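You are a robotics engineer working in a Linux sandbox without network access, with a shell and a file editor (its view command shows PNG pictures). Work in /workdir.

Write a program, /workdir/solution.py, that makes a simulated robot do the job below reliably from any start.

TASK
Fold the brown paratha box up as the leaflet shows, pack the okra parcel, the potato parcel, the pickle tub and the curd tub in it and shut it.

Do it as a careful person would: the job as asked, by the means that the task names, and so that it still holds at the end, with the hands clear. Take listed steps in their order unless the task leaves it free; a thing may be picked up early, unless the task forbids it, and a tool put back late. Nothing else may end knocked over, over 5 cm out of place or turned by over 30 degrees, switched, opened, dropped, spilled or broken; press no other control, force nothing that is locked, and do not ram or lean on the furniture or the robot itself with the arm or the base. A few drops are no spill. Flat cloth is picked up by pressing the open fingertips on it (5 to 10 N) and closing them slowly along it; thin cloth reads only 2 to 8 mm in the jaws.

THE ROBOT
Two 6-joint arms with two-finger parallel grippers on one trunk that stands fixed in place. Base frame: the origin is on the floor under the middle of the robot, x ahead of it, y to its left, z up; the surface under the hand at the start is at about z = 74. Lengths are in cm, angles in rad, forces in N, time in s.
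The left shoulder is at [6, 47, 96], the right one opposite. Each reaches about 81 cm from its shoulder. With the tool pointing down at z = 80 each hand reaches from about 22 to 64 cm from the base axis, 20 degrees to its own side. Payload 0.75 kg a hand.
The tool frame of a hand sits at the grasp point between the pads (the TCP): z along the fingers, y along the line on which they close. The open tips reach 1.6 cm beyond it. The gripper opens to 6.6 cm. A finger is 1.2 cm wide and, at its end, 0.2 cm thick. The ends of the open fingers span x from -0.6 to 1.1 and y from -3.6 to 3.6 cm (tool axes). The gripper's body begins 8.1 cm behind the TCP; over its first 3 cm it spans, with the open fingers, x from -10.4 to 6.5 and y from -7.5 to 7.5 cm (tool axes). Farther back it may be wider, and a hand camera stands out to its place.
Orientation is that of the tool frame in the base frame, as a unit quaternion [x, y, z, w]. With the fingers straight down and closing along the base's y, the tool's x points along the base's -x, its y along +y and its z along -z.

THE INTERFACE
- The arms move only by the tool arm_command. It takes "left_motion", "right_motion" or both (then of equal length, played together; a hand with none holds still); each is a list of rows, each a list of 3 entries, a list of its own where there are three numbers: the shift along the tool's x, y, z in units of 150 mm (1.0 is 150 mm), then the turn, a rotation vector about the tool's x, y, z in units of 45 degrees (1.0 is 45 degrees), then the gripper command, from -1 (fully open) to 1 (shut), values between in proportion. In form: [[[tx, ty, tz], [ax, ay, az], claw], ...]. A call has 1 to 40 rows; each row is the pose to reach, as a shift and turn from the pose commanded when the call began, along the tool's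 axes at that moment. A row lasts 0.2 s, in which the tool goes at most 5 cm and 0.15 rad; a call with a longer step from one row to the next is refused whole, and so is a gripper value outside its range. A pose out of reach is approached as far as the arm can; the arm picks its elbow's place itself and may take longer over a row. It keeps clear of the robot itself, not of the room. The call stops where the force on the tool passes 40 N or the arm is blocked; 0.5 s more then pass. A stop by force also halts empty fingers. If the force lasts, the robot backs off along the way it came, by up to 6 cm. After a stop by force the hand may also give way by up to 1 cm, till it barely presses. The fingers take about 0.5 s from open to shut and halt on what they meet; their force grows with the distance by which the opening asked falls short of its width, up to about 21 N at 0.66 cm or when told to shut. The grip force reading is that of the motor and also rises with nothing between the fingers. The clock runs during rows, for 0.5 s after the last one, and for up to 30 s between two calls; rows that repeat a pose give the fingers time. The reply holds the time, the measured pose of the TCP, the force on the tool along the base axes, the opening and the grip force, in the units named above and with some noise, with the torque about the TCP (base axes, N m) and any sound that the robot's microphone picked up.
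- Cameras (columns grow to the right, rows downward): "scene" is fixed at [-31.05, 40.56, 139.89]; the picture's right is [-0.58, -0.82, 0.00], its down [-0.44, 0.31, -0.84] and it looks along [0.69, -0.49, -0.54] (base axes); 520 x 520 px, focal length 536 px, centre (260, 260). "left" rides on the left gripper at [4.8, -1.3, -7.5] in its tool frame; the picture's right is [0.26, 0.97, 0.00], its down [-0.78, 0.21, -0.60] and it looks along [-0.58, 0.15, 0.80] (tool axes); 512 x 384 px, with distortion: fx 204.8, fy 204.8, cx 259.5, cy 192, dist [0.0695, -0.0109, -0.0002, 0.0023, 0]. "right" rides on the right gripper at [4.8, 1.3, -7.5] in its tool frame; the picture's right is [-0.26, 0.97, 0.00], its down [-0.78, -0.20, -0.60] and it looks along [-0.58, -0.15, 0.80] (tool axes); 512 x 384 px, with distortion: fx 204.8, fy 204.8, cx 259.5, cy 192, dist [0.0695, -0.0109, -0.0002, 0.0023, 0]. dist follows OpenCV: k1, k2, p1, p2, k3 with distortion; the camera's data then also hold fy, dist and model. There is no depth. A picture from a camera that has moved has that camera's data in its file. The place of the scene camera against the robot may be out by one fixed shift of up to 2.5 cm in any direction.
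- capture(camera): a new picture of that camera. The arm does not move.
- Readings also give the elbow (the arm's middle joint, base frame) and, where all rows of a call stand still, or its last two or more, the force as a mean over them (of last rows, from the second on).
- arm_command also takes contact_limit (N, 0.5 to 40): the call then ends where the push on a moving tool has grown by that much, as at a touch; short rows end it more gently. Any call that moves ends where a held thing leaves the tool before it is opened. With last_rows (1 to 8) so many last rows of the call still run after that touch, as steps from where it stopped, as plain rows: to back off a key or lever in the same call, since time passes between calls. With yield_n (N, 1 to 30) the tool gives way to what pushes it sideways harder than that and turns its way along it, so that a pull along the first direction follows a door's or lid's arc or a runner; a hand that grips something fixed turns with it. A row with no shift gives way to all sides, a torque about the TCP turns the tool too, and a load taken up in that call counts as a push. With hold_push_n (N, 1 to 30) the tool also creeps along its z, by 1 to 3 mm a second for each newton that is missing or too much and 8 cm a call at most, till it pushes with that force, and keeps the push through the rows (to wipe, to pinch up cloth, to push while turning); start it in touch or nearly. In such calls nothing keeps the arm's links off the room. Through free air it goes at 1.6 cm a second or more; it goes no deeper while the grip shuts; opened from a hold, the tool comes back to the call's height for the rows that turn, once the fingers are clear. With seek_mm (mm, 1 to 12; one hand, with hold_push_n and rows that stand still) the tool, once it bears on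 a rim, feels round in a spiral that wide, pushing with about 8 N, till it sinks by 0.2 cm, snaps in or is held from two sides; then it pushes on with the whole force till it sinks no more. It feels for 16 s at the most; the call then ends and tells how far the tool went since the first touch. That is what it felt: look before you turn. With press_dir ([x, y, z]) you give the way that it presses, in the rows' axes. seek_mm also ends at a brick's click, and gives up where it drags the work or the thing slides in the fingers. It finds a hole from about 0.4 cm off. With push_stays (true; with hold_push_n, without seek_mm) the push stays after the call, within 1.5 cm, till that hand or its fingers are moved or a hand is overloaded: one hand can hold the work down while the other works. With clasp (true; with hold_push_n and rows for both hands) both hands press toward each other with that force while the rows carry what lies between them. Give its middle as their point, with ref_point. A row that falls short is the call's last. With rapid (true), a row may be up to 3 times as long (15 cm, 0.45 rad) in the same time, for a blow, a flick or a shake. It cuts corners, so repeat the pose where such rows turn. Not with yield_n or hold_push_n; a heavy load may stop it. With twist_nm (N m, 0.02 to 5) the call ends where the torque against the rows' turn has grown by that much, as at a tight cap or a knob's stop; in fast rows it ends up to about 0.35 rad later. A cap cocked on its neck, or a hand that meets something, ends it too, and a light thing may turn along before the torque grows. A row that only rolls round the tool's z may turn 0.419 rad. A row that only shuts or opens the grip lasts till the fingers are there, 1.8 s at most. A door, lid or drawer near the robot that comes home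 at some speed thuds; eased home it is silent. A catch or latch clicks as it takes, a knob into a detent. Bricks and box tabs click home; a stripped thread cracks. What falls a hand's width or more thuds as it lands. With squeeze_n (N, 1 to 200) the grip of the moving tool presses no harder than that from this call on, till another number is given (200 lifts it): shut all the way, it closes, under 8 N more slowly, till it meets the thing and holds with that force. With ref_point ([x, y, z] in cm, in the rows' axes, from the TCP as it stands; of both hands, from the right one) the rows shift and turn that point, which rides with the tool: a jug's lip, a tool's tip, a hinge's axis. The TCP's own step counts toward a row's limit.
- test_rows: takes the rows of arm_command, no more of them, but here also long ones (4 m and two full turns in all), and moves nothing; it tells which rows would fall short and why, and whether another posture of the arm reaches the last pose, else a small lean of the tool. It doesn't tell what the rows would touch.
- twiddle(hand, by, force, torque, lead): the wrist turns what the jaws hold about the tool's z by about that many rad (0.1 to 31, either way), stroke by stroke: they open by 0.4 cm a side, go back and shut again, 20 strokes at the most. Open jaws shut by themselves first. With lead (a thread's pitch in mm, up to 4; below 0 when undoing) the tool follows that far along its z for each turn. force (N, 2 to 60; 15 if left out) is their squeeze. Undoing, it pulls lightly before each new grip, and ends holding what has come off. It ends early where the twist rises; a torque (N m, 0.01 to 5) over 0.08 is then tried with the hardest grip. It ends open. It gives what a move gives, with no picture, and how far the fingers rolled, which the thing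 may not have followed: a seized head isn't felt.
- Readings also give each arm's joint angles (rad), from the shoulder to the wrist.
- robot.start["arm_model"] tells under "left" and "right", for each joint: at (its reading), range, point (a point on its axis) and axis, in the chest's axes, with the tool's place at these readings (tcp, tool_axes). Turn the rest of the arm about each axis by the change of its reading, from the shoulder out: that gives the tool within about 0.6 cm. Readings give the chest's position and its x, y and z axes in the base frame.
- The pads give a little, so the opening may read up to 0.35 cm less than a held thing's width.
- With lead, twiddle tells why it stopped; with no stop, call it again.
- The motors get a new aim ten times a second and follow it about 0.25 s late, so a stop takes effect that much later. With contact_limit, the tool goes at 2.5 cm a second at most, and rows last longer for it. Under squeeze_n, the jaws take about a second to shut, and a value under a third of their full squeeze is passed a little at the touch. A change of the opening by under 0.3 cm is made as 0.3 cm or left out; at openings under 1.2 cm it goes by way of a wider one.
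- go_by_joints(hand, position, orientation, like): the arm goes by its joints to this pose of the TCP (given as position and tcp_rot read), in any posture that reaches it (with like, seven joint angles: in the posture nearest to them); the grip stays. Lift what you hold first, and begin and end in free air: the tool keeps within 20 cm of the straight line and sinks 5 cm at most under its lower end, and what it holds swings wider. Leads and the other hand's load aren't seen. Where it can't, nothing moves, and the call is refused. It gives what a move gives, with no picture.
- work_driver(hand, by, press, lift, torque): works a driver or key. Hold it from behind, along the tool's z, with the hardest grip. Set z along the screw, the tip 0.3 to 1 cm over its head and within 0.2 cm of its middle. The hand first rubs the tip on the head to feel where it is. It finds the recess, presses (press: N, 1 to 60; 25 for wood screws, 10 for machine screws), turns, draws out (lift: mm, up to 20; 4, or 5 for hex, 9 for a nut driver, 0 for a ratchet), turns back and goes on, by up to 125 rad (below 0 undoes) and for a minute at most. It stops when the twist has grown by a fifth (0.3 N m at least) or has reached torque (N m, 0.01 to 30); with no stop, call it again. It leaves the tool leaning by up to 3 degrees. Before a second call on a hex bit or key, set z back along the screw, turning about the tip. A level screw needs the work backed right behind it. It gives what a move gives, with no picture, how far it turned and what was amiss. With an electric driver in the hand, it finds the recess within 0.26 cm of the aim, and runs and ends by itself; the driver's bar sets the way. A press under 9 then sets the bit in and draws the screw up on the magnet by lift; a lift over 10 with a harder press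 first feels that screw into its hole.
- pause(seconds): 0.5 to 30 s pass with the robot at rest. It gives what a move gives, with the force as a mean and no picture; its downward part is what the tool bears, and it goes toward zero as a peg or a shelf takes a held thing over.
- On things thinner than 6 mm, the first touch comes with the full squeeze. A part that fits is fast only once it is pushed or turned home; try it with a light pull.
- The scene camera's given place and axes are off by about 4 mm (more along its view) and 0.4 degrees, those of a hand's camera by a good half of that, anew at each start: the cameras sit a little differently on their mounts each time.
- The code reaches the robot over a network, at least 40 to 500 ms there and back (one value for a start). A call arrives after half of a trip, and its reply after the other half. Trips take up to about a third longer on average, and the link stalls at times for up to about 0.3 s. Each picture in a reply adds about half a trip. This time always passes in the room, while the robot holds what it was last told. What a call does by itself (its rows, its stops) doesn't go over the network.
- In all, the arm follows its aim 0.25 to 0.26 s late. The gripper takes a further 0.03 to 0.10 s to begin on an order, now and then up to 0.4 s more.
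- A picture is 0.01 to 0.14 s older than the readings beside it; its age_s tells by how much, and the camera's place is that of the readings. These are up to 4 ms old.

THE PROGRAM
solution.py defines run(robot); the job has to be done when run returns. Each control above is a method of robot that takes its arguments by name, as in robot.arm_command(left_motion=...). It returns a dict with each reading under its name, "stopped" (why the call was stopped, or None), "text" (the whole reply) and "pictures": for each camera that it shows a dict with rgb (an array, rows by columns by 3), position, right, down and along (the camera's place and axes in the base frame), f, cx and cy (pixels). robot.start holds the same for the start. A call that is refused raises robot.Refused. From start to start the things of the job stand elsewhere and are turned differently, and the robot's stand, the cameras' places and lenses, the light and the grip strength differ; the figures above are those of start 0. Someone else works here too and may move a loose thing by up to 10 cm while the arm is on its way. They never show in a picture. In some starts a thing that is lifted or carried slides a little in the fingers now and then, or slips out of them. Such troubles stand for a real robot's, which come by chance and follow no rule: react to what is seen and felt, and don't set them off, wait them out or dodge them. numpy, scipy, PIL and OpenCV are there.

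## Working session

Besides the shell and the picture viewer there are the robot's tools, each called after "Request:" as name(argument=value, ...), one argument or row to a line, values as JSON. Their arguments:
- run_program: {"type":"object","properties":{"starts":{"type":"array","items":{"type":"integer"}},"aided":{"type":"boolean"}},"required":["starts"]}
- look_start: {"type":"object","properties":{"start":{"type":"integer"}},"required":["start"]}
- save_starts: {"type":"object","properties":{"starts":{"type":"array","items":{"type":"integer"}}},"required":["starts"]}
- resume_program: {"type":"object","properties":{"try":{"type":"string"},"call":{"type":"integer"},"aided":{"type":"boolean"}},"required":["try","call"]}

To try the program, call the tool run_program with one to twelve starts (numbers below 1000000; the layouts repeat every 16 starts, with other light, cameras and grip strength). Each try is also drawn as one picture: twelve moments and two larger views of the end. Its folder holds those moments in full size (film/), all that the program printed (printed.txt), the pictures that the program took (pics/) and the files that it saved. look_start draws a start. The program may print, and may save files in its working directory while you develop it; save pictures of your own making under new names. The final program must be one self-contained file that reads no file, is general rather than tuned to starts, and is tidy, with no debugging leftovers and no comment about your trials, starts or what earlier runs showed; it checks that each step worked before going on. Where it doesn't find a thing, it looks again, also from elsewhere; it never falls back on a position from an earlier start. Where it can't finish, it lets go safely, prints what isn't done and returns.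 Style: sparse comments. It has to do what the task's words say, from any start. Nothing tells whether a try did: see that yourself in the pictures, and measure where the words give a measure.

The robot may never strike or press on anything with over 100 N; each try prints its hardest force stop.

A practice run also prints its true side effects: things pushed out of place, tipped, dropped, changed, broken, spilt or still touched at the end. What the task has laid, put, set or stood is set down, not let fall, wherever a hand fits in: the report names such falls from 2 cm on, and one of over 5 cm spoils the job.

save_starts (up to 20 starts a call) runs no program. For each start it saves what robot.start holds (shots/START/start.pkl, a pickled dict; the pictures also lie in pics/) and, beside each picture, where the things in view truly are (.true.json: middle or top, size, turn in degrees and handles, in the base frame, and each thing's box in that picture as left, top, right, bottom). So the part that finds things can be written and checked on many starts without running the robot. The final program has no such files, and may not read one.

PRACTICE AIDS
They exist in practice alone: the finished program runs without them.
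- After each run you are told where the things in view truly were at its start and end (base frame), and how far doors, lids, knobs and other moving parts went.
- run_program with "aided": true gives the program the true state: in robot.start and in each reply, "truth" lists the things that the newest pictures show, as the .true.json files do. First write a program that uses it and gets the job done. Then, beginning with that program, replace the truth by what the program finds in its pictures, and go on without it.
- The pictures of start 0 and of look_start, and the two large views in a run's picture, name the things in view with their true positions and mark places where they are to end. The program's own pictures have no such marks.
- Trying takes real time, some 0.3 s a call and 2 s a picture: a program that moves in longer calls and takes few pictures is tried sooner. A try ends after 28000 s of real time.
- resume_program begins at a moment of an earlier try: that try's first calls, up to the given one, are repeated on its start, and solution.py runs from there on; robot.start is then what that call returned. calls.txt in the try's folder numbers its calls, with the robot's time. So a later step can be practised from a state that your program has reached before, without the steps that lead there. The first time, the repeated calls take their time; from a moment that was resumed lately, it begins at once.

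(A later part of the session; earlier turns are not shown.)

```bash
cd /workdir/src; cat job.py main.py dbg.py; cat probes/pick2.py; cat k4.py
```

```text
class Job:
    def __init__(self, robot):
        self.rig = Rig(robot)
        self.eyes = Eyes(self.rig)
        self.shop = None
        self.steps = [self.survey, self.sides, self.ears, self.inner_wall, self.front_wall, self.roll, self.lid_flaps,
                      self.back_ears, self.back_wall, self.pack, self.shut]

    def survey(self):
        views = self.eyes.calibrate()
        self.shop = Shop(self.rig, self.eyes, Room(views, self.eyes.card))

    def easiest_first(self, works):
        shop = self.shop
        while works:
            here = shop.card.place[None]
            work = max(works, key=lambda w: shop.rate(w, here)[2][0] + 3 * min(shop.room_for(w.shapes, here)[0], 0))
            shop.carry_out(work)
            works.remove(work)

    def sides(self):
        self.easiest_first([Fold(self.shop, name + " side", (9.6 * s, 0), (s, 0), s, 5.19, 171, 87, (2, -2, -5, 5))
                            for name, s in (("left", 1), ("right", -1))])

    def ears(self):
        self.easiest_first([Ear(self.shop, sx, sy) for sx in (-1, 1) for sy in (1, -1)])

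    def inner_wall(self):
        self.shop.carry_out(Fold(self.shop, "inner wall", (0, 15.375), (0, 1), -1, 5.315, 152, 65, (-2, 0, 2)))

    def front_wall(self):
        self.shop.carry_out(FrontWall(self.shop))

    def roll(self):
        self.shop.carry_out(Roll(self.shop))

    def lid_flaps(self):
        works = [Fold(self.shop, name + " lid wing", (9.24 * s, -26.5), (s, 0), s, 4.52, 174, 88, (0, 2, -2))
                 for name, s in (("left", 1), ("right", -1))]
        self.easiest_first(works + [Fold(self.shop, "lid flap", (0, -34.45), (0, -1), 1, 4.49, 120, 55, (0, 2, -2))])

    def back_ears(self):
        self.shop.carry_out(BackEars(self.shop))

    def back_wall(self):
        try:
            self.shop.carry_out(BackWall(self.shop))
        except Trouble:
            self.back_ears()
            self.shop.carry_out(BackWall(self.shop))

    def pack(self):
        self.shop.carry_out(Pack(self.shop, order()))

    def shut(self):
        self.shop.carry_out(Shut(self.shop))
        for hand in HANDS:
            self.rig.park(hand, self.shop.over)


def run(robot):
    job = Job(robot)
    for number, step in enumerate(job.steps):
        try:
            step()
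        except (Trouble, Balked, robot.Refused) as trouble:
            print("Stopped:", str(trouble) or "a hand was held up on its way")
            print("Not done:", ", ".join(step.__name__.replace("_", " ") for step in job.steps[number:]))
            if job.shop:
                job.shop.withdraw(1.2 if step == job.pack else FULL_GAP)
            return
    print("The box is folded, packed and shut.")


import sys, types, pickle, os, time as _time, traceback
np.set_printoptions(precision=2, suppress=True, linewidth=250)
_log = open("log.txt", "w", buffering=1)
def log(*a):
    print(*a, file=_log)
_STD = ("stops so far", "time", "left_", "right_", "left j", "right j", "chest")
_short = lambda k: "".join(w[0] for w in k.split())
class Spy:
    def __init__(s, robot):
        s.robot, s.start, s.Refused, s.calls, s.truth, s.rig, s.unsure = robot, robot.start, robot.Refused, 0, {}, None, ()
        s.take(robot.start); s.shown, s.until = {}, 1e9
    def take(s, r):
        for t in r.get("truth") or []:
            s.truth[t["name"].replace("brown paratha box ", "")] = dict(t, call=s.calls)
    def brief(s):
        b = s.truth.get("brown paratha box")
        if not b: return ""
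        return "| %s %.0f %s " % (b["centre"], (b["yaw"] % 360) - 180, b["tilt"] or "") + " ".join("%s=%.0f" % (_short(k), t["now"]) for k, t in sorted(s.truth.items()) if "now" in t and abs(t["now"]) > 0.9 and t["call"] == s.calls)
    def moved(s):
        out = ""
        for k, t in s.truth.items():
            if "now" not in t and "centre" in t and k != "brown paratha box":
                v = np.r_[t["centre"], t.get("yaw", 0) / 15, t.get("tilt", 0) / 15]
                if k in s.shown and np.abs(v - s.shown[k]).max() > 0.15: out += " MOVED %s %s y%.0f t%.0f" % (k, t["centre"], t.get("yaw", 0), t.get("tilt", 0))
                if k not in s.shown or np.abs(v - s.shown[k]).max() > 0.15: s.shown[k] = v
        return out
    def __getattr__(s, name):
        def call(**kw):
            r = getattr(s.robot, name)(**kw)
            s.calls += 1; s.take(r)
            if name == "arm_command" and s.rig:
                rig = s.rig; rig.reading = r
                h = "left" if "left_motion" in kw else "right"
                extra = [l[:110] for l in r["text"].split("\n") if not l.startswith(_STD)]
                p, R = rig.pose(h); g, G = rig.goal(h)
                log(s.calls, "t%.1f" % r["time"], h[0], len(kw[h + "_motion"]), "at", p, "err", p - g, np.degrees(rotvec(R @ G.T)).round(1), "F", rig.force(h), "gap", rig.gap(h), r[h + "_finger_force"], *extra, s.brief() + s.moved())
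            return r
        return call
SPY = None
def after(cls, name):
    def deco(f):
        old = getattr(cls, name)
        def new(self, *a, **k):
            out = old(self, *a, **k); f(self, out, *a, **k); return out
        setattr(cls, name, new)
    return deco
def before(cls, name):
    def deco(f):
        old = getattr(cls, name)
        def new(self, *a, **k):
            f(self, *a, **k); return old(self, *a, **k)
        setattr(cls, name, new)
    return deco
def true_state(card):
    T = SPY.truth; s = card.state.copy()
    if "brown paratha box" not in T: return s
    b = T["brown paratha box"]
    s[:2] = b["centre"][:2]; s[5] = wrap(math.radians(b["yaw"] + 180))
    for n in card.NAMES[1:]:
        if n in T: s[card.index(n)] = math.radians(T[n].get("now", 0))
    return s
def compare(card, *tag):
    s = true_state(card); e = card.state - s
    log("SEE", SPY.calls, *tag, card.state[:2], "%.0f" % math.degrees(card.heading), "err", e[:2], "%.1f" % math.degrees(wrap(e[5])),
        " ".join("%s=%.0f/%.0f" % (_short(n), card[n], math.degrees(s[card.index(n)])) for n in card.NAMES[1:] if abs(wrap(e[card.index(n)])) > 0.09 or n in getattr(SPY, "unsure", ())))
@after(Rig, "__init__")
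def _(rig, out, robot): SPY.rig = rig
@after(Rig, "look")
def _(rig, pic, camera):
    ok, jpg = cv2.imencode(".png", np.asarray(pic["rgb"], np.uint8))
    pickle.dump(dict(pic=dict(pic, rgb=jpg), truth=SPY.truth, error={h: a.error for h, a in rig.arms.items()}, state=SPY.eyes.card.state.copy(), unsure=dict(SPY.job.shop.unsure) if SPY.job.shop else {}, locked=SPY.eyes.card.locked, tints=SPY.eyes.tints[camera].astype(np.float32) if camera in HANDS else None), open("p%04d.pkl" % SPY.calls, "wb"))
@after(Eyes, "__init__")
def _(eyes, out, rig): SPY.eyes = eyes
@after(Eyes, "sighting")
def _(eyes, s, view):
    if not s: log("CAL no sighting", SPY.calls)
@after(Eyes, "adjust")
def _(eyes, ok, S):
    if not ok or len(S) > 15: log("CAL", SPY.calls, len(S), ok, "worst %.1f prior %.1f" % (max(eyes.misfits[1:]), eyes.misfits[0]))
@after(Eyes, "calibrate")
def _(eyes, out):
    compare(eyes.card, "calibrated")
def name_of(w): return getattr(w, "title", type(w).__name__)
@after(Shop, "track")
def _(shop, share, hand):
    SPY.unsure = tuple(shop.unsure); compare(shop.card, hand[0] + str(len(shop.views)), "share %.2f" % share)
@after(Shop, "plan")
def _(shop, plan, work):
    b, s, m = shop.rate(work, shop.card.place[None])
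    log("PLAN", SPY.calls, name_of(work), "here", work.options[b[0]], "slack %.1f room %.1f" % (s[0], shop.room_for(work.shapes, shop.card.place[None])[0]), *(("->", plan[1] * (1, 1, 57.3), plan[2]) if plan else ()))
@before(Shop, "withdraw")
def _(shop, *a): log("BALK", SPY.calls, traceback.format_exc().strip().split("\n")[-6:-2])
import random
@before(Fold, "take")
def _(w, k, rest):
    if not rest: w.FIRST = random.choice((4.5, 6.5)), random.choice((0.012, 0.004))
    else: w.FIRST = Fold.FIRST
@after(Fold, "take")
def _(w, out, k, rest): log("TAKE", SPY.calls, w.name, "rest %.0f inside %.1f depth %.2f" % (rest, *out), "skew", k.skew, *(("first", *w.FIRST) if not rest else ()))
@after(Pack, "recheck")
def _(w, *a): SPY.unsure = (); compare(w.card, "recheck share 0.00")
@after(Fold, "bend")
def _(w, out, *a): log("BEND", SPY.calls, "to %.0f" % out)
@before(Shop, "hover")
def _(shop, *a):
    if shop.rig.reading["time"] > SPY.until: SPY.until = 1e9; raise Trouble("time is up")
@before(Pack, "fetch")
def _(w, *a):
    if w.rig.reading["time"] > SPY.until: SPY.until = 1e9; raise Trouble("time is up")
@after(Pack, "route")
def _(w, r, item): log("ROUTE", SPY.calls, r[0].name, r[1], r[2], r[3] * (1, 1, 1, 57.3), r[4] * (1, 1, 1, 57.3))
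@after(Pack, "sight")
def _(w, ok, item, view, near, reach):
    t = SPY.truth.get(item.name)
    if t and (ok or reach < 20):
        e = item.place[:3] - vec(*t["centre"][:2], t["foot_top_z"][0]) if ok else ""
        log("ITEM", SPY.calls, item.name, ok, "%.2f" % item.score, t["centre"], "err", e, "%.0f" % math.degrees(wrap(2 * (item.place[3] - math.radians(t["yaw"]))) / 2) if ok and "parcel" in item.name else "")
@after(Pack, "bring")
def _(w, ok, hand, item, *a): log("BRING", SPY.calls, item.name, ok, w.rig.gap(hand))
BUDGET = dict(survey=400, sides=420, ears=280, inner_wall=220, front_wall=170, roll=300, lid_flaps=520, back_ears=130, back_wall=250, pack=520, shut=220)
def save(job, k):
    robot, job.rig.robot = job.rig.robot, None
    views, job.shop.views = job.shop.views, []
    pickle.dump((dict(job.__dict__, steps=None), SPY.calls, SPY.truth), open("ck%d.pkl" % k, "wb"))
    job.rig.robot, job.shop.views = robot, views
    log("CK", k, "call", SPY.calls, "t %.0f" % job.rig.reading["time"], "real %.0f" % (_time.time() - _T0), "next", job.steps[k].__name__ if k < len(job.steps) else "")
_T0 = _time.time()
_m = sys.modules["sol"] = types.ModuleType("sol")
for _n, _c in list(globals().items()):
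    if isinstance(_c, type) and _c.__module__ == Rig.__module__ and _c is not Rig or _c is Rig: setattr(_m, _n, _c)
for _c in vars(_m).values():
    if isinstance(_c, type): _c.__module__ = "sol"
def drive(robot, last=99, resume=None):
    global SPY
    SPY = Spy(robot); job = SPY.job = Job(SPY); first = 0
    if robot.start["time"] > 5:
        import glob
        for f in glob.glob("/workdir/runs/%s/ck*.pkl" % resume):
            d, calls, truth = pickle.load(open(f, "rb"))
            if abs(d["rig"].reading["time"] - robot.start["time"]) < 6 and np.abs(d["rig"].joints("right") - job.rig.joints("right")).max() < 0.01:
                first = int(re.search(r"ck(\d+)", f)[1]); job.__dict__.update(d, steps=job.steps)
                job.rig.robot, job.rig.reading, SPY.calls, SPY.rig, SPY.eyes = SPY, robot.start, calls, job.rig, job.eyes
                SPY.truth = dict(truth, **SPY.truth); break
        else: log("FAIL no checkpoint"); return
    for k in range(first, min(last, len(job.steps))):
        SPY.until = job.rig.reading["time"] + BUDGET[job.steps[k].__name__]
        try:
            job.steps[k]()
        except Exception as e:
            log("FAIL", SPY.calls, job.steps[k].__name__, repr(e))
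            if not isinstance(e, Trouble): log(traceback.format_exc())
            if not job.shop: return
            job.shop.withdraw()
        save(job, k + 1)
        if job.rig.reading["time"] > 1900: break
    log("END")

import json
def angle_of(w): return SPY.truth.get(w.name, {}).get("now", np.nan)
def trial(w, option, rnd, out_file):
    rig, hand = w.rig, w.hand
    k = w.crease(w.card, *option); out = w.width; lean = -2.2; w.trim = np.zeros(3)
    H, N, P, S = rnd.choice((0.02, 0.04, 0.065)), rnd.choice((16, 22, 28)), rnd.choice((0, 5)), rnd.choice((5, 7, 10))
    clear = 0.4
    rec = dict(kind="pick", call=SPY.calls, flap=w.name, skew=option[0], H=H, N=N, P=P, S=S, r0=angle_of(w), out=out)
    w.go(k.pose(1, out + clear, 2.5, lean, FULL_GAP), k.pose(1, out + clear, 0.45, lean, FULL_GAP), within=0.1, squeeze_n=200)
    at = lambda l, g, ask=None: k.pose(-1, -inside, 0.17, l, g, ask)
    inside = rig.gap(hand) - out - clear
    for force in (6, 14):
        w.bear(k, [at(lean, rig.gap(hand), FULL_GAP)] * 2, -force * UP)
    table, trace = np.inf, []
    for n in range(9):
        outer, inner = w.tip(k, 1)[1], w.tip(k, -1)[1]
        trace.append((outer, inner, lean, rig.force(hand)[2]))
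        table = min(table, outer)
        if outer > table + H and inner - outer < 0.2: break
        lean += max(0.2, 5 * (inner - outer - 0.135 + H))
        if not w.bear(k, [at(lean, rig.gap(hand), FULL_GAP)], -N * UP): raise Balked
    rec.update(trace=np.round(trace, 3).tolist(), g0=rig.gap(hand), x0=w.tip(k, 1)[0] - out, h0=w.tip(k, 1)[1] - table)
    inside = -w.tip(k, -1)[0]
    gap, closes = inside + out, []
    for n in range(3):
        w.bear(k, [at(lean, gap, gap - 0.55)] * 3, -N * UP - P * k.out, squeeze_n=S)
        closes.append((rig.gap(hand), rig.squeeze(hand), w.tip(k, 1)[0] - out, w.tip(k, 1)[1] - table, w.tip(k, -1)[0] + inside, rig.force(hand) @ k.out, rig.force(hand)[2]))
        if rig.squeeze(hand) > 3.5: break
        gap = rig.gap(hand)
    gap, inside = rig.gap(hand), -w.tip(k, -1)[0]
    rec.update(closes=np.round(closes, 3).tolist(), r1=angle_of(w))
    w.bear(k, [at(lean + u, gap, gap - 0.6) for u in (0.4, 0.8, 1.3, 2, 3, 5, 7.5)], -N * UP - P * k.out, turn=0.14, squeeze_n=S)
    rec.update(r2=angle_of(w), g2=rig.gap(hand), sq2=rig.squeeze(hand), h2=w.tip(k, 1)[1] - table, F2=(float(rig.force(hand) @ k.out), rig.force(hand)[2]), hi=w.tip(k, -1)[1] - table, xi=w.tip(k, -1)[0] + inside)
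    print(json.dumps(rec, default=float), file=out_file)
    gap = rig.gap(hand)
    w.bear(k, [at(lean + 7.5, gap + 0.6)] * 2 + [at(lean + 11, gap + 0.6)], -14 * UP, turn=0.14, squeeze_n=200)
    w.move(k.pose(1, out, 1.8, 0, 5), k.pose(1, out - 1, 1.8, -3, 5), k.pose(1, out - 1, 0.3, -3, 5))
    w.move(*[k.pose(1, out - 1, 0.17, -3, 5)] * 3, push=-14 * UP, at=k.offset(1, 5))
    w.move(k.pose(1, out - 1, 2, -3, 5), k.pose(1, out - 1, 8, 0, 5))

def run(robot):
    global SPY
    SPY = Spy(robot); job = SPY.job = Job(SPY)
    job.survey(); shop, rig = job.shop, job.rig
    rnd = random.Random(int(1000 * robot.start["right_position"][0]))
    works = [Fold(shop, "right side", (-9.6, 0), (-1, 0), -1, 5.19, 171, 87, (2, -2, -5, 5)), Fold(shop, "right lid wing", (-9.24, -26.5), (-1, 0), -1, 4.52, 174, 88, (0, 2, -2)),
             Fold(shop, "left side", (9.6, 0), (1, 0), 1, 5.19, 171, 87, (2, -2, -5, 5)), Fold(shop, "lid flap", (0, -34.45), (0, -1), 1, 4.49, 120, 55, (0, 2, -2)),
             Fold(shop, "left lid wing", (9.24, -26.5), (1, 0), 1, 4.52, 174, 88, (0, 2, -2)), Fold(shop, "inner wall", (0, 15.375), (0, 1), -1, 5.315, 152, 65, (-2, 0, 2))]
    out_file = open("picks.txt", "w", buffering=1)
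    for n, count in ((2, 4), (2, 0), (0, 8), (1, 8), (3, 4), (4, 2), (5, 2)):
        w = works[n]
        try:
            if not count: shop.carry_out(w)
            for _ in range(count):
                try:
                    option = shop.approach(w)
                    w.handicap[option] += 0.2
                    shop.touched()
                    trial(w, option, rnd, out_file)
                except Balked:
                    shop.withdraw()
        except Trouble as e:
            log("FAIL", e); shop.withdraw()
        if rig.reading["time"] > 900: break
    log("END")
import sys,glob,json,collections,numpy as np
P=[]
for run in sys.argv[1].split(","):
  for f in sorted(glob.glob("/workdir/runs/%03d_start*/picks.txt"%int(run))):
    st=f.split("start")[1].split("/")[0]
    for l in open(f):
        r=json.loads(l); r["st"]=st; r["sh"]="".join(w[0] for w in r["flap"].split()); P.append(r)
def tab(title,key,rows,ok=lambda r:r["r2"]>3):
    c=collections.defaultdict(list)
    for r in rows: c[key(r)].append(ok(r))
    print(title,"  ".join("%s: %d/%d"%(k,sum(v),len(v)) for k,v in sorted(c.items())))
def show(r):
    print(r["st"],r["call"],r["sh"],"sk%d H%g N%d P%d S%d"%(r["skew"],r["H"],r["N"],r["P"],r["S"]),"r %.1f %.1f %.1f"%(r["r0"],r["r1"],r["r2"]),"x0 %.2f h0 %.2f d %.2f n%d"%(r["x0"],r["h0"],r["trace"][-1][1]-r["trace"][-1][0],len(r["trace"])-1),
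      " | ".join("g%.2f/%.1f x%.2f h%.2f xi%.2f F%.0f,%.0f"%tuple(c) for c in r["closes"]),"|| %.2f/%.1f xi%.2f"%(r["g2"],r["sq2"],r["xi"]))
if __name__=="__main__":
  for rows in ([r for r in P if r["sh"] in("rs","rlw")],[r for r in P if r["sh"] not in("rs","rlw")]):
    print(len(rows))
    for k in ("sh","st","H","N","P","S","skew"): tab(k,lambda r:r[k],rows)
    tab("closes",lambda r:len(r["closes"]),rows); tab("r0",lambda r:round(r["r0"]*3)/3//.1/10,rows)
    tab("h",lambda r:round(r["closes"][-1][3]/.025)*25/1000,rows); tab("sq",lambda r:int(r["closes"][-1][1]/2)*2,rows); tab("x",lambda r:round(r["closes"][-1][2]/.15)*15/100,rows)
    tab("Fz",lambda r:round(r["closes"][-1][6]/4)*4,rows); tab("Fo",lambda r:round(r["closes"][-1][5]/3)*3,rows); tab("sq2",lambda r:int(r["sq2"]),rows)
```

```bash
cd /workdir/src; python3 - <<'EOF'
import json,glob,collections
import numpy as np
R=[]
for f in sorted(glob.glob('../runs/076_start*/hooks.txt')):
    st=int(f.split('start')[1].split('/')[0])
    for l in open(f):
        r=json.loads(l); r['st']=st; R.append(r)
print(len(R), sum(r['up']>1.5 for r in R))
def tab(*keys):
    d=collections.defaultdict(list)
    for r in R: d[tuple(r[k] for k in keys)].append(r['up']>1.5)
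    print(keys, ' '.join('%s:%d/%d'%(','.join(map(str,k)),sum(v),len(v)) for k,v in sorted(d.items())))
for k in ('st','panel','s','skew','F','act','L','ok'): tab(k)
for r in R:
    if r['up']>1.5: print(r['st'],r['call'],r['panel'],r['s'],r['skew'],r['F'],r['act'],r['L'],r['ok'],r['hs'],round(r['up'],1),r.get('strip'),round(r.get('after',0),1))
EOF
```

```text
512 245
('st',) 3:12/27 4:22/34 6:11/54 8:24/47 11:25/48 13:23/45 15:16/37 19:24/53 20:20/36 22:25/42 27:18/42 29:25/47
('panel',) floor:113/235 lid:132/277
('s',) -1:182/383 1:63/129
('skew',) -20:52/118 0:78/165 20:115/229
('F',) 18:70/161 26:95/184 33:80/167
('act',) in:10/50 none:12/64 open:74/117 out:6/63 stroke:69/106 stroke+open:74/112
('L',) 3:0/39 10:0/35 20:0/36 30:0/97 34:0/36 48:245/269
('ok',) False:1/21 True:244/491
11 55 lid -1 -20 26 stroke+open 48 True [-0.004, -0.031, -0.02, 0.001] 4.0 1 0.0
11 74 lid -1 -20 26 open 48 True [0.142, 0.033, -0.011, 0.016] 4.0 1 0.0
11 100 lid -1 20 18 open 48 True [0.059, 0.051, 0.043, 0.059] 17.0 1 0.0
11 115 floor -1 0 18 stroke+open 48 True [-0.001, -0.021, -0.004, -0.01] 18.0 1 0.0
11 131 floor -1 0 33 stroke+open 48 True [0.005, -0.003, -0.009, -0.003] 17.0 1 0.0
11 146 floor -1 0 26 stroke 48 True [0.002, -0.016, -0.009] 19.0 1 0.0
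11 154 lid -1 20 33 stroke 48 True [0.078, 0.033, 0.025] 20.0 1 0.0
11 163 lid -1 -20 18 none 48 True [0.166, 0.054, 0.042] 4.0 1 0.0
11 172 lid -1 20 18 stroke 48 True [0.084, 0.058, 0.042] 18.0 1 0.1
11 180 floor -1 0 18 stroke+open 48 True [-0.011, -0.028, 0.02, 0.037] 19.0 1 0.0
11 190 lid -1 20 18 open 48 True [0.186, 0.057, 0.059, 0.086] 18.0 1 0.0
11 200 lid -1 20 26 stroke+open 48 True [0.083, 0.049, 0.053, 0.05] 18.0 1 0.0
11 214 lid -1 20 33 stroke 48 True [0.135, 0.089, 0.064] 19.0 1 0.0
11 233 floor 1 0 26 open 48 True [0.174, 0.143, 0.094, 0.099] 20.0 1 0.0
11 263 floor 1 0 33 stroke 48 True [0.063, 0.039, 0.093] 23.0 1 0.0
11 271 lid 1 20 26 out 48 True [0.111, 0.113, 0.077] 18.0 1 0.0
11 281 lid 1 20 18 stroke 48 True [0.134, 0.113, 0.102] 18.0 1 0.0
11 294 floor 1 0 26 none 48 True [0.166, 0.104, 0.128] 19.0 1 0.0
11 303 lid -1 20 33 stroke+open 48 True [0.097, 0.081, 0.074, 0.078] 19.0 1 0.0
11 337 lid -1 20 26 stroke 48 True [0.121, 0.098, 0.073] 19.0 1 0.0
11 346 lid -1 20 18 none 48 True [0.229, 0.093, 0.081] 19.0 1 0.0
11 354 floor -1 0 33 stroke+open 48 True [0.02, 0.01, 0.017, 0.06] 18.0 1 0.0
11 364 floor -1 0 18 in 48 True [0.13, 0.128, 0.034] 18.0 1 0.0
11 372 lid -1 -20 33 stroke+open 48 True [0.074, 0.05, 0.037, 0.072] 4.0 1 0.0
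11 382 floor -1 0 33 stroke+open 48 True [0.029, 0.027, 0.015, 0.041] 18.0 1 0.0
13 43 lid -1 0 18 in 48 True [0.138, 0.128, 0.055] 11.0 1 0.0
13 57 lid -1 0 18 open 48 True [0.192, 0.157, 0.139, 0.065] 14.0 1 0.1
13 81 lid -1 20 33 open 48 True [0.336, 0.153, 0.064, 0.029] 16.0 1 0.1
13 96 lid -1 -20 18 open 48 True [0.256, 0.148, 0.048, 0.046] 6.0 1 0.2
13 115 floor -1 -20 18 stroke 48 True [0.028, 0.021, 0.015] 17.0 1 0.0
13 125 lid -1 -20 33 open 48 True [0.074, 0.066, 0.065, 0.056] 4.0 1 0.1
13 146 lid -1 -20 18 stroke 48 True [0.051, 0.022, 0.031] 4.0 1 0.0
13 154 lid -1 0 26 stroke 48 True [0.063, 0.039, 0.073] 11.0 1 0.0
13 162 lid -1 0 33 stroke+open 48 True [0.062, 0.053, 0.061, 0.093] 11.0 1 0.0
13 187 lid -1 0 26 out 48 True [0.145, 0.094, 0.097] 10.0 1 0.0
13 200 lid -1 20 26 stroke 48 True [0.121, 0.106, 0.053] 13.0 1 0.0
13 219 floor 1 20 18 open 48 True [0.057, 0.052, 0.066, 0.094] 19.0 1 0.0
13 228 floor 1 20 26 stroke 48 True [0.088, 0.071, 0.109] 19.0 1 0.0
13 242 floor 1 20 18 out 48 True [0.184, 0.066, 0.069] 19.0 1 0.0
13 250 floor 1 20 26 open 48 True [0.072, 0.07, 0.082, 0.071] 19.0 1 0.0
13 265 floor 1 20 33 stroke 48 True [0.082, 0.071, 0.117] 19.0 1 0.2
13 283 floor 1 20 26 stroke 48 True [0.322, 0.079, 0.112] 23.0 1 0.3
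13 291 floor 1 20 33 stroke+open 48 True [0.126, 0.075, 0.114, 0.085] 22.0 1 0.1
13 300 floor 1 20 18 open 48 True [0.241, 0.101, 0.091, 0.075] 23.0 1 0.1
13 320 floor 1 20 26 stroke+open 48 True [0.294, 0.072, 0.103, 0.085] 22.0 1 0.1
13 329 floor 1 20 26 stroke+open 48 True [0.192, 0.069, 0.098, 0.075] 21.0 1 0.3
13 338 floor 1 20 18 open 48 True [0.25, 0.107, 0.093, 0.054] 22.0 1 0.0
13 347 floor 1 20 18 out 48 True [0.236, 0.079, 0.04] 22.0 1 0.1
15 49 lid -1 -20 26 stroke 48 True [0.012, -0.106, -0.111] 4.0 1 0.0
15 63 floor -1 0 26 open 48 True [0.035, 0.011, -0.066, -0.046] 17.0 1 0.0
15 73 floor -1 0 18 in 48 True [0.071, 0.046, -0.062] 20.0 1 0.0
15 107 floor -1 20 26 stroke+open 48 True [-0.019, -0.051, -0.061, -0.059] 26.0 1 0.0
15 117 lid -1 -20 33 stroke 48 True [-0.007, -0.071, -0.102] 4.0 1 0.0
15 126 lid -1 -20 26 stroke+open 48 True [-0.03, -0.086, -0.065, -0.048] 6.0 1 0.0
15 157 floor -1 20 18 stroke 48 True [-0.034, -0.059, -0.044] 28.0 1 0.0
15 183 lid -1 20 18 open 48 True [0.098, -0.04, -0.062, -0.024] 19.0 1 0.0
15 198 lid -1 20 18 stroke+open 48 True [0.028, -0.019, -0.031, -0.009] 18.0 1 0.0
15 212 lid -1 20 26 stroke 48 True [0.039, -0.03, -0.042] 20.0 1 0.0
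15 220 lid -1 20 18 open 48 True [0.138, -0.026, -0.033, -0.014] 18.0 1 0.0
15 234 lid -1 20 26 open 48 True [0.132, -0.031, -0.063, -0.014] 18.0 1 0.0
15 243 lid -1 20 26 stroke+open 48 True [0.144, -0.007, -0.044, -0.038] 18.0 1 0.0
15 257 lid -1 20 18 stroke+open 48 True [0.017, -0.021, -0.038, -0.016] 18.0 1 0.0
15 272 lid -1 20 33 stroke+open 48 True [0.182, -0.026, -0.056, -0.06] 18.0 1 0.0
15 286 lid -1 20 33 stroke 48 True [0.193, -0.008, -0.071] 20.0 1 0.1
19 49 lid -1 -20 33 open 48 True [0.163, 0.044, -0.016, 0.048] 4.0 1 0.0
19 72 floor -1 20 26 stroke 48 True [0.046, 0.001, -0.004] 27.0 1 0.0
19 81 floor -1 -20 18 open 48 True [0.144, -0.002, -0.017, 0.038] 18.0 1 0.0
19 91 floor -1 -20 33 open 48 True [0.162, 0.026, 0.008, 0.009] 19.0 1 0.0
19 100 floor -1 20 26 open 48 True [0.146, 0.025, 0.019, 0.027] 22.0 1 0.0
19 110 floor -1 20 18 open 48 True [0.156, 0.016, 0.014, 0.037] 24.0 1 0.0
19 119 floor -1 -20 33 stroke+open 48 True [0.033, 0.005, -0.013, -0.008] 19.0 1 0.0
19 134 lid -1 -20 33 stroke+open 48 True [0.073, 0.049, 0.02, 0.033] 4.0 1 0.0
19 143 lid -1 -20 18 stroke 48 True [0.066, 0.036, 0.037] 5.0 1 0.0
19 156 lid -1 -20 18 stroke 48 True [0.052, 0.021, 0.037] 4.0 1 0.0
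19 169 lid -1 -20 33 stroke+open 48 True [0.048, 0.031, 0.01, 0.059] 5.0 1 0.0
19 191 lid -1 -20 18 open 48 True [0.151, 0.037, 0.031, 0.067] 5.0 1 0.0
19 200 floor -1 20 26 stroke 48 True [0.087, 0.025, 0.006] 24.0 1 0.0
19 209 floor -1 20 26 open 48 True [0.143, 0.045, 0.017, 0.03] 25.0 1 0.0
19 240 floor -1 20 18 stroke+open 48 True [0.033, 0.009, 0.028, 0.036] 24.0 1 0.0
19 249 lid -1 -20 26 none 48 True [0.118, 0.054, 0.026] 5.0 1 0.0
19 258 lid -1 -20 18 open 48 True [0.069, 0.061, 0.03, 0.068] 4.0 1 0.0
19 284 lid -1 -20 33 none 48 True [0.165, 0.037, 0.024] 4.0 1 0.0
19 304 lid -1 -20 26 open 48 True [0.167, 0.069, 0.046, 0.077] 5.0 1 0.0
19 329 lid -1 -20 26 stroke+open 48 True [0.173, 0.041, 0.027, 0.05] 5.0 1 0.0
19 348 lid -1 -20 33 open 48 True [0.185, 0.076, 0.023, 0.036] 6.0 1 0.1
19 379 lid -1 -20 18 none 48 True [0.304, 0.075, 0.071] 5.0 1 0.1
19 387 lid -1 -20 26 stroke+open 48 True [0.107, 0.047, 0.048, 0.044] 5.0 1 0.0
19 413 lid -1 -20 33 stroke 48 True [0.066, 0.037, 0.026] 5.0 1 0.1
20 43 floor -1 0 26 stroke+open 48 True [-0.091, -0.119, -0.12, -0.083] 18.0 1 0.0
20 53 lid -1 20 26 stroke 48 True [0.026, -0.035, -0.087] 19.0 1 0.0
20 62 floor -1 0 26 stroke+open 48 True [-0.071, -0.094, -0.128, -0.063] 18.0 1 0.0
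20 72 lid -1 -20 18 stroke 48 True [-0.04, -0.068, -0.055] 5.0 1 0.1
20 81 lid -1 -20 26 stroke+open 48 True [-0.041, -0.076, -0.08, -0.046] 5.0 1 0.0
20 103 lid -1 20 33 stroke+open 48 True [0.041, -0.009, -0.076, -0.044] 18.0 1 0.0
20 113 floor -1 0 18 open 48 True [0.057, -0.0, -0.078, -0.048] 18.0 1 0.0
20 123 floor -1 20 26 stroke+open 48 True [-0.03, -0.079, -0.102, -0.082] 26.0 1 0.1
20 132 lid -1 20 33 open 48 True [0.1, -0.022, -0.081, -0.04] 17.0 1 0.0
20 142 lid -1 -20 33 open 48 True [0.087, -0.059, -0.092, -0.061] 4.0 1 0.0
20 158 floor -1 20 33 stroke 48 True [-0.028, -0.089, -0.124] 29.0 1 0.0
20 166 lid -1 -20 33 stroke+open 48 True [-0.01, -0.052, -0.086, -0.068] 4.0 1 0.0
20 176 lid -1 -20 33 stroke+open 48 True [0.0, -0.041, -0.093, -0.041] 4.0 1 0.0
20 185 floor 1 20 18 open 48 True [0.134, -0.01, -0.021, 0.01] 26.0 1 0.0
20 210 floor 1 20 26 open 48 True [0.018, 0.005, -0.052, 0.005] 26.0 1 0.0
20 229 floor 1 20 26 open 48 True [0.113, 0.008, -0.029, 0.015] 26.0 1 0.0
20 238 floor 1 20 33 stroke+open 48 True [0.036, -0.028, -0.053, 0.005] 28.0 1 0.0
20 263 floor 1 20 26 stroke 48 True [0.064, 0.003, -0.026] 28.0 1 0.0
20 271 floor 1 20 26 stroke+open 48 True [0.046, -0.009, -0.035, 0.008] 27.0 1 0.0
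20 285 floor 1 0 33 stroke 48 True [0.001, -0.021, -0.013] 21.0 1 0.0
22 43 lid -1 20 26 stroke+open 48 True [-0.014, -0.052, -0.087, -0.056] 18.0 1 0.0
22 53 lid -1 20 33 stroke+open 48 True [0.076, -0.068, -0.104, -0.09] 20.0 1 0.0
22 62 floor -1 0 18 stroke 48 True [-0.089, -0.099, -0.07] 20.0 1 0.0
22 71 floor -1 0 26 stroke+open 48 True [-0.107, -0.128, -0.09, -0.049] 19.0 1 0.0
22 111 floor -1 0 33 stroke 48 True [-0.096, -0.112, -0.096] 18.0 1 0.0
22 125 lid -1 20 26 stroke 48 True [-0.017, -0.099, -0.09] 19.0 1 0.0
22 135 floor -1 0 18 stroke+open 48 True [-0.074, -0.087, -0.076, -0.046] 17.0 1 0.0
22 150 floor -1 0 33 stroke 48 True [0.265, -0.088, -0.108] 26.0 1 0.1
22 158 lid -1 20 26 stroke 48 True [-0.024, -0.068, -0.083] 19.0 1 0.0
22 168 lid -1 20 33 stroke 48 True [-0.01, -0.052, -0.11] 20.0 1 0.0
22 176 lid -1 20 26 open 48 True [0.068, -0.06, -0.078, -0.051] 17.0 1 0.0
22 185 floor -1 0 33 stroke 48 True [-0.089, -0.106, -0.102] 18.0 1 0.0
22 199 floor -1 0 26 stroke+open 48 True [-0.073, -0.102, -0.081, -0.057] 18.0 1 0.0
22 208 floor -1 0 26 stroke 48 True [-0.095, -0.117, -0.08] 18.0 1 0.0
22 216 floor -1 0 18 stroke+open 48 True [-0.081, -0.105, -0.084, -0.06] 18.0 1 0.0
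22 225 lid -1 20 18 open 48 True [0.075, -0.063, -0.082, -0.048] 18.0 1 0.0
22 242 floor -1 0 18 stroke+open 48 True [-0.078, -0.109, -0.055, -0.05] 19.0 1 0.0
22 251 lid -1 20 26 open 48 True [0.066, -0.05, -0.074, -0.061] 18.0 1 0.1
22 281 floor -1 0 33 stroke+open 48 True [-0.082, -0.103, -0.081, -0.049] 19.0 1 0.0
22 297 lid -1 20 18 stroke+open 48 True [-0.053, -0.1, -0.075, -0.055] 19.0 1 0.0
22 314 floor -1 20 26 open 48 True [0.05, -0.069, -0.086, -0.063] 26.0 1 0.0
22 323 floor -1 0 33 open 48 True [0.037, -0.071, -0.085, -0.067] 19.0 1 0.0
22 332 lid -1 20 18 stroke 48 True [0.002, -0.097, -0.071] 21.0 1 0.0
22 341 floor -1 0 33 open 48 True [0.039, 0.017, -0.094, -0.042] 19.0 1 0.0
22 363 lid -1 20 33 stroke+open 48 True [-0.03, -0.068, -0.089, -0.085] 18.0 1 0.1
27 43 lid -1 -20 26 stroke 48 True [0.053, 0.018, 0.041] 3.6 1 0.0
27 52 lid -1 -20 26 in 48 True [0.073, 0.06, 0.007] 4.0 1 0.0
27 65 lid -1 -20 33 in 48 False [0.079, 0.066, 0.073] 6.0 1 0.1
27 84 lid -1 20 26 none 48 True [0.256, 0.112, 0.07] 22.0 1 0.1
27 92 lid -1 20 33 stroke 48 True [0.39, 0.11, 0.088] 22.0 1 0.0
27 112 lid -1 20 33 stroke 48 True [0.108, 0.063, 0.071] 22.0 1 0.1
27 120 lid -1 20 33 open 48 True [0.257, 0.086, 0.058, 0.063] 21.0 1 0.1
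27 129 lid -1 20 18 stroke+open 48 True [0.141, 0.076, 0.065, 0.09] 21.0 1 0.1
27 138 lid -1 20 18 open 48 True [0.223, 0.074, 0.077, 0.084] 20.0 1 0.1
27 147 lid -1 -20 33 out 48 True [0.066, 0.052, 0.071] 4.0 1 0.0
27 167 floor -1 0 26 stroke 48 True [0.003, -0.005, 0.034] 19.0 1 0.0
27 193 floor -1 0 26 stroke 48 True [-0.001, 0.001, 0.056] 18.0 1 0.0
27 227 lid 1 20 33 stroke 48 True [0.162, 0.115, 0.085] 17.0 1 0.0
27 260 floor 1 20 33 stroke 48 True [0.077, 0.048, 0.055] 27.0 1 0.0
27 288 floor 1 0 26 open 48 True [0.227, 0.162, 0.095, 0.115] 23.0 1 0.0
27 297 lid 1 20 18 stroke 48 True [0.143, 0.119, 0.109] 17.0 1 0.0
27 319 floor 1 20 33 stroke+open 48 True [0.06, 0.039, 0.067, 0.067] 28.0 1 0.0
27 329 floor 1 0 18 stroke+open 48 True [0.057, 0.031, 0.085, 0.1] 19.0 1 0.0
29 55 lid -1 0 18 open 48 True [0.072, -0.014, -0.023, -0.022] 11.0 1 0.0
29 64 lid -1 0 33 open 48 True [0.073, 0.044, -0.031, -0.004] 12.0 1 0.0
29 94 lid -1 0 18 stroke+open 48 True [0.005, 0.005, -0.019, -0.006] 11.0 1 0.0
29 109 lid -1 -20 26 stroke 48 True [-0.032, -0.053, -0.035] 4.0 1 0.0
29 122 lid -1 0 26 stroke 48 True [-0.027, -0.032, -0.023] 12.0 1 0.0
29 149 lid -1 0 26 open 48 True [0.257, 0.047, 0.002, -0.018] 14.0 1 0.3
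29 164 lid -1 0 33 open 48 True [0.109, 0.065, 0.018, -0.01] 14.0 1 0.2
29 184 lid -1 20 26 open 48 True [0.271, 0.087, -0.01, -0.021] 16.0 1 0.1
29 193 lid -1 0 33 stroke 48 True [0.092, -0.033, -0.026] 15.0 1 0.1
29 201 lid -1 0 26 open 48 True [0.225, 0.063, -0.011, -0.007] 14.0 1 0.2
29 215 lid -1 -20 33 open 48 True [0.287, 0.095, -0.044, -0.046] 6.0 1 0.1
29 224 lid -1 20 26 open 48 True [0.073, -0.033, -0.024, -0.014] 13.0 1 0.0
29 235 floor 1 20 33 stroke 48 True [-0.033, -0.054, 0.011] 20.0 1 0.0
29 254 floor 1 20 18 open 48 True [0.349, 0.136, 0.109, -0.015] 24.0 1 0.0
29 263 floor 1 20 26 open 48 True [0.381, 0.107, -0.018, -0.034] 24.0 1 0.1
29 282 floor 1 20 33 stroke 48 True [0.45, -0.004, 0.011] 25.0 1 0.3
29 295 floor 1 20 33 stroke+open 48 True [0.466, -0.025, 0.012, -0.009] 25.0 1 0.0
29 309 floor 1 20 26 stroke+open 48 True [0.479, -0.036, -0.001, -0.028] 25.0 1 0.0
29 318 floor 1 20 26 open 48 True [0.41, 0.113, -0.022, -0.034] 25.0 1 0.0
29 327 floor 1 20 33 stroke+open 48 True [0.377, -0.043, 0.007, -0.006] 26.0 1 0.0
29 336 floor 1 20 18 open 48 True [0.476, 0.096, -0.019, -0.052] 25.0 1 0.2
29 345 floor 1 20 18 open 48 True [0.368, 0.113, 0.0, -0.035] 24.0 1 0.0
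29 354 floor 1 20 33 stroke+open 48 True [0.427, -0.02, -0.005, -0.003] 26.0 1 0.0
29 368 floor 1 20 18 stroke 48 True [0.374, -0.041, -0.006] 26.0 1 0.0
29 376 floor 1 20 18 stroke+open 48 True [0.371, -0.042, -0.017, -0.038] 25.0 1 0.0
3 61 lid -1 -20 26 none 48 True [0.058, -0.07, -0.099] 4.0 1 0.0
3 70 floor -1 20 33 stroke 48 True [0.011, -0.071, -0.122] 26.0 1 0.0
3 79 floor -1 20 18 stroke 48 True [-0.062, -0.073, -0.083] 25.0 1 0.0
3 92 floor -1 -20 33 open 48 True [0.029, -0.1, -0.129, -0.104] 17.0 3 0.1
3 125 floor -1 -20 33 open 48 True [0.023, -0.087, -0.104, -0.121] 18.0 1 0.1
3 134 floor -1 20 33 stroke 48 True [-0.002, -0.084, -0.094] 25.0 1 0.1
3 153 lid -1 -20 33 open 48 True [0.102, -0.055, -0.094, -0.06] 6.0 1 0.0
3 162 lid -1 -20 18 out 48 True [0.088, -0.04, -0.062] 5.0 1 0.0
3 170 lid -1 -20 26 stroke 48 True [-0.026, -0.045, -0.066] 5.0 1 0.0
3 205 lid -1 -20 26 stroke+open 48 True [0.008, -0.057, -0.071, -0.035] 5.0 1 0.0
3 214 lid -1 -20 33 none 48 True [0.107, -0.05, -0.075] 4.0 1 0.0
3 222 lid -1 -20 26 stroke+open 48 True [-0.034, -0.064, -0.054, -0.043] 5.0 1 0.0
4 43 lid -1 -20 18 stroke 48 True [0.045, 0.004, 0.028] 4.0 1 0.0
4 58 floor -1 0 18 open 48 True [0.077, -0.0, -0.012, 0.005] 17.0 1 0.1
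4 67 lid -1 20 26 open 48 True [0.194, 0.082, 0.025, 0.073] 17.0 1 0.0
4 83 floor -1 0 33 in 48 True [0.064, -0.019, -0.052] 17.0 1 0.0
4 92 floor -1 0 18 open 48 True [0.113, 0.069, -0.018, 0.019] 17.0 1 0.1
4 101 lid -1 20 33 stroke+open 48 True [0.11, 0.081, 0.018, 0.063] 18.0 1 0.0
4 111 lid -1 20 26 stroke 48 True [0.124, 0.037, 0.029] 17.0 1 0.0
4 135 floor -1 0 33 open 48 True [0.178, 0.085, -0.024, 0.005] 20.0 1 0.0
4 144 lid -1 -20 33 open 48 True [0.192, 0.055, 0.017, 0.054] 4.0 1 0.0
4 155 floor -1 0 26 stroke 48 True [0.007, -0.012, 0.009] 17.0 1 0.0
4 170 lid -1 -20 33 stroke 48 True [0.065, 0.04, 0.04] 4.0 1 0.0
4 184 floor 1 20 33 open 48 True [0.212, 0.055, 0.01, 0.041] 27.0 1 0.0
4 194 floor 1 20 26 open 48 True [0.212, 0.043, 0.019, 0.068] 25.0 1 0.0
4 203 floor 1 0 26 open 48 True [0.173, 0.08, 0.03, 0.076] 19.0 1 0.0
4 212 floor 1 20 18 stroke 48 True [0.071, 0.03, 0.029] 25.0 1 0.0
4 225 floor 1 20 26 stroke 48 True [0.087, 0.043, 0.022] 26.0 1 0.0
4 233 floor 1 0 26 open 48 True [0.181, 0.101, 0.044, 0.075] 20.0 1 0.0
4 242 floor 1 0 26 stroke+open 48 True [0.044, 0.031, 0.037, 0.092] 19.0 1 0.0
4 267 floor 1 20 18 stroke+open 48 True [0.214, 0.058, 0.059, 0.085] 29.0 1 0.0
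4 276 floor 1 0 26 stroke+open 48 True [0.231, 0.054, 0.056, 0.112] 22.0 1 0.0
4 285 floor 1 0 33 in 48 True [0.294, 0.191, 0.059] 23.0 1 0.0
4 298 floor 1 20 18 stroke 48 True [0.428, 0.107, 0.039] 29.0 1 0.1
6 43 lid -1 20 33 stroke+open 48 True [0.016, -0.027, -0.06, -0.029] 17.0 1 0.0
6 53 floor -1 0 26 open 48 True [0.024, -0.05, -0.071, -0.056] 18.0 1 0.0
6 68 floor -1 0 26 stroke 48 True [0.197, -0.087, -0.055] 26.0 1 0.1
6 76 lid -1 20 26 stroke+open 48 True [0.028, -0.014, -0.031, -0.028] 17.0 1 0.0
6 98 lid -1 20 18 in 48 True [0.114, -0.022, -0.006] 19.0 1 0.0
6 126 floor -1 0 26 stroke+open 48 True [-0.073, -0.093, -0.101, -0.047] 18.0 1 0.0
6 136 lid -1 20 33 stroke+open 48 True [0.026, -0.068, -0.064, -0.005] 18.0 1 0.0
6 153 floor -1 0 18 stroke+open 48 True [-0.072, -0.086, -0.043, -0.032] 17.0 1 0.0
6 162 floor -1 0 18 stroke 48 True [-0.083, -0.106, -0.061] 18.0 1 0.0
6 187 lid -1 20 33 open 48 True [0.119, -0.001, -0.078, -0.03] 17.0 1 0.0
6 197 lid -1 20 26 stroke+open 48 True [0.055, -0.032, -0.051, -0.01] 17.0 1 0.1
8 55 lid -1 0 33 in 48 True [0.117, 0.105, -0.023] 11.0 1 0.0
8 68 lid -1 0 26 stroke 48 True [-0.009, -0.039, 0.007] 12.0 1 0.1
8 76 lid -1 0 18 open 48 True [0.087, 0.006, 0.011, 0.025] 10.0 1 0.0
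8 85 lid -1 0 26 stroke 48 True [0.009, -0.011, -0.014] 11.0 1 0.0
8 93 lid -1 0 33 stroke+open 48 True [0.011, -0.004, 0.017, 0.023] 12.0 1 0.0
8 107 lid -1 20 33 stroke+open 48 True [0.054, 0.006, -0.011, -0.024] 13.0 1 0.0
8 121 lid -1 0 18 stroke+open 48 True [-0.004, -0.019, 0.017, 0.018] 11.0 1 0.1
8 130 lid -1 0 26 stroke+open 48 True [0.005, -0.021, -0.011, 0.018] 10.0 1 0.0
8 139 lid -1 20 18 stroke+open 48 True [0.052, -0.001, 0.01, 0.004] 13.0 1 0.0
8 148 lid -1 0 26 stroke+open 48 True [0.017, -0.008, 0.002, 0.032] 11.0 1 0.0
8 157 lid -1 0 26 none 48 True [0.121, 0.09, -0.0] 11.0 1 0.1
8 171 lid -1 0 26 stroke+open 48 True [-0.002, -0.017, 0.004, 0.02] 10.0 1 0.0
8 180 lid -1 0 26 open 48 True [0.128, 0.087, -0.021, 0.013] 11.0 1 0.0
8 195 lid -1 20 33 open 48 True [0.144, 0.021, -0.003, 0.014] 13.0 1 0.0
8 209 lid -1 20 26 in 48 True [0.13, 0.014, -0.019] 14.0 1 0.0
8 222 lid 1 0 26 stroke+open 48 True [0.012, -0.015, 0.041, 0.045] 12.0 1 0.0
8 231 floor 1 0 26 open 48 True [0.056, -0.032, -0.046, -0.01] 18.0 1 0.0
8 258 lid 1 20 33 open 48 True [0.166, 0.009, 0.019, 0.01] 14.0 1 0.1
8 274 floor 1 0 26 open 48 True [0.093, 0.002, -0.031, 0.001] 18.0 1 0.1
8 283 floor 1 20 26 none 48 True [0.084, -0.036, -0.056] 17.0 1 0.1
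8 291 lid 1 20 18 stroke 48 True [0.051, 0.003, -0.017] 14.0 1 0.1
8 317 floor 1 0 18 stroke+open 48 True [-0.018, -0.045, -0.007, -0.002] 23.0 1 0.2
8 326 floor 1 0 26 none 48 True [0.375, 0.073, -0.004] 25.0 1 0.2
8 339 floor 1 0 33 stroke 48 True [0.041, -0.07, -0.027] 23.0 1 0.0
```

```bash
cd /workdir/src; cat > h2.py <<'EOF'
import json,glob,collections,re
import numpy as np
R=[]
for f in sorted(glob.glob('../runs/076_start*/hooks.txt')):
    st=int(f.split('start')[1].split('/')[0])
    for l in open(f):
        r=json.loads(l); r['st']=st; R.append(r)
print('not hooked at 48:')
for r in R:
    if r['L']==48 and r['up']<=1.5: print(r['st'],r['call'],r['panel'][0],r['s'],r['skew'],r['F'],r['act'],r['ok'],end=' | ')
print()
d=collections.defaultdict(list)
base={st:np.median([r['hs'][2] for r in R if r['st']==st and r['panel']=='floor' and r['s']==-1 and len(r['hs'])>2 and r['L']<48] or [np.nan]) for st in set(r['st'] for r in R)}
for r in R:
    if r['panel']=='floor' and r['s']==-1 and len(r['hs'])>2: d[(r['L'],r['skew'])].append(r['hs'][2]-base[r['st']])
for k,v in sorted(d.items()): print(k,len(v),'%.3f'%np.nanmedian(v),end=' | ')
EOF
python3 h2.py; echo; ./lg.py 76 22 62 71 "" | cut -c1-210
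```

```text
not hooked at 48:
11 243 f 1 0 33 stroke False | 13 66 l -1 0 18 stroke True | 13 90 l -1 0 18 stroke+open True | 13 110 l -1 0 18 stroke True | 13 273 f 1 20 33 stroke+open False | 27 282 f 1 0 26 stroke False | 6 212 l -1 20 18 open True | 6 225 f -1 0 18 open True | 6 242 f -1 0 33 open True | 6 262 f -1 0 18 stroke+open True | 6 290 f -1 0 26 none True | 6 301 f -1 0 33 stroke True | 6 307 l -1 20 33 stroke True | 6 313 f -1 0 26 open True | 6 320 f -1 0 26 open True | 6 326 f -1 0 33 none True | 6 341 f -1 0 33 stroke+open True | 6 353 f -1 0 18 open True | 6 359 f -1 0 26 stroke True | 6 364 l -1 20 26 stroke True | 6 370 l -1 20 18 stroke+open True | 6 388 f -1 0 33 stroke True | 8 312 f 1 0 33 stroke+open False | 8 374 f 1 0 18 in True | 
(3, 0) 8 -0.001 | (3, 20) 1 -0.053 | (10, -20) 2 -0.029 | (10, 0) 8 -0.026 | (10, 20) 3 -0.007 | (20, 0) 5 -0.011 | (20, 20) 2 0.071 | (30, -20) 3 0.000 | (30, 0) 15 0.003 | (30, 20) 5 0.032 | (34, -20) 1 0.041 | (34, 0) 1 0.065 | (34, 20) 1 0.019 | (48, -20) 6 -0.046 | (48, 0) 49 -0.020 | (48, 20) 14 -0.026 | 
62 r2 -0.8,-21.8,4.4 e-0.1,-0.2,-0.2 F-0,-1,-3 g6.2/0  | 37.8,-13.0 -6 
63 r9 -0.7,-3.5,4.8 e-0.2,0.1,0.1 F1,1,1 g6.2/0  | 37.8,-13.0 -6 
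64 r2 -0.7,-3.5,2.2 e-0.2,0.1,-0.0 F1,0,2 g6.2/0  | 37.8,-13.0 -6 
65 r2 -0.8,-3.7,1.6 e-0.3,-0.1,-0.2 F-0,0,12 g6.16/0  | 37.8,-13.0 -6 
66 r2 -0.8,-3.7,1.6 e-0.3,-0.1,-0.3 F1,2,19 g6.18/0  | 37.8,-13.0 -6 
67 r15 2.1,-3.7,2.4 e-0.1,-0.2,-0.3 F-4,0,19 g3.92/0  | 37.8,-13.1 -6 
68 r2 2.1,-3.6,4.8 e-0.3,-0.1,-0.3 F4,3,-3 g3.89/0  | 37.5,-13.1 -6 8
69 r11 0.3,-3.4,1.9 e-0.3,-0.0,-0.2 F5,4,-2 g3.88/0  | 37.5,-13.2 -6 
70 r5 -0.4,-3.8,2.0 e-0.4,-0.4,-0.2 F1,2,7 g3.88/0  | 37.5,-13.2 -6 
71 r2 0.3,-3.5,4.2 e0.1,-0.2,-0.3 F-1,1,-3 g3.88/0  | 37.5,-13.3 -6 
```

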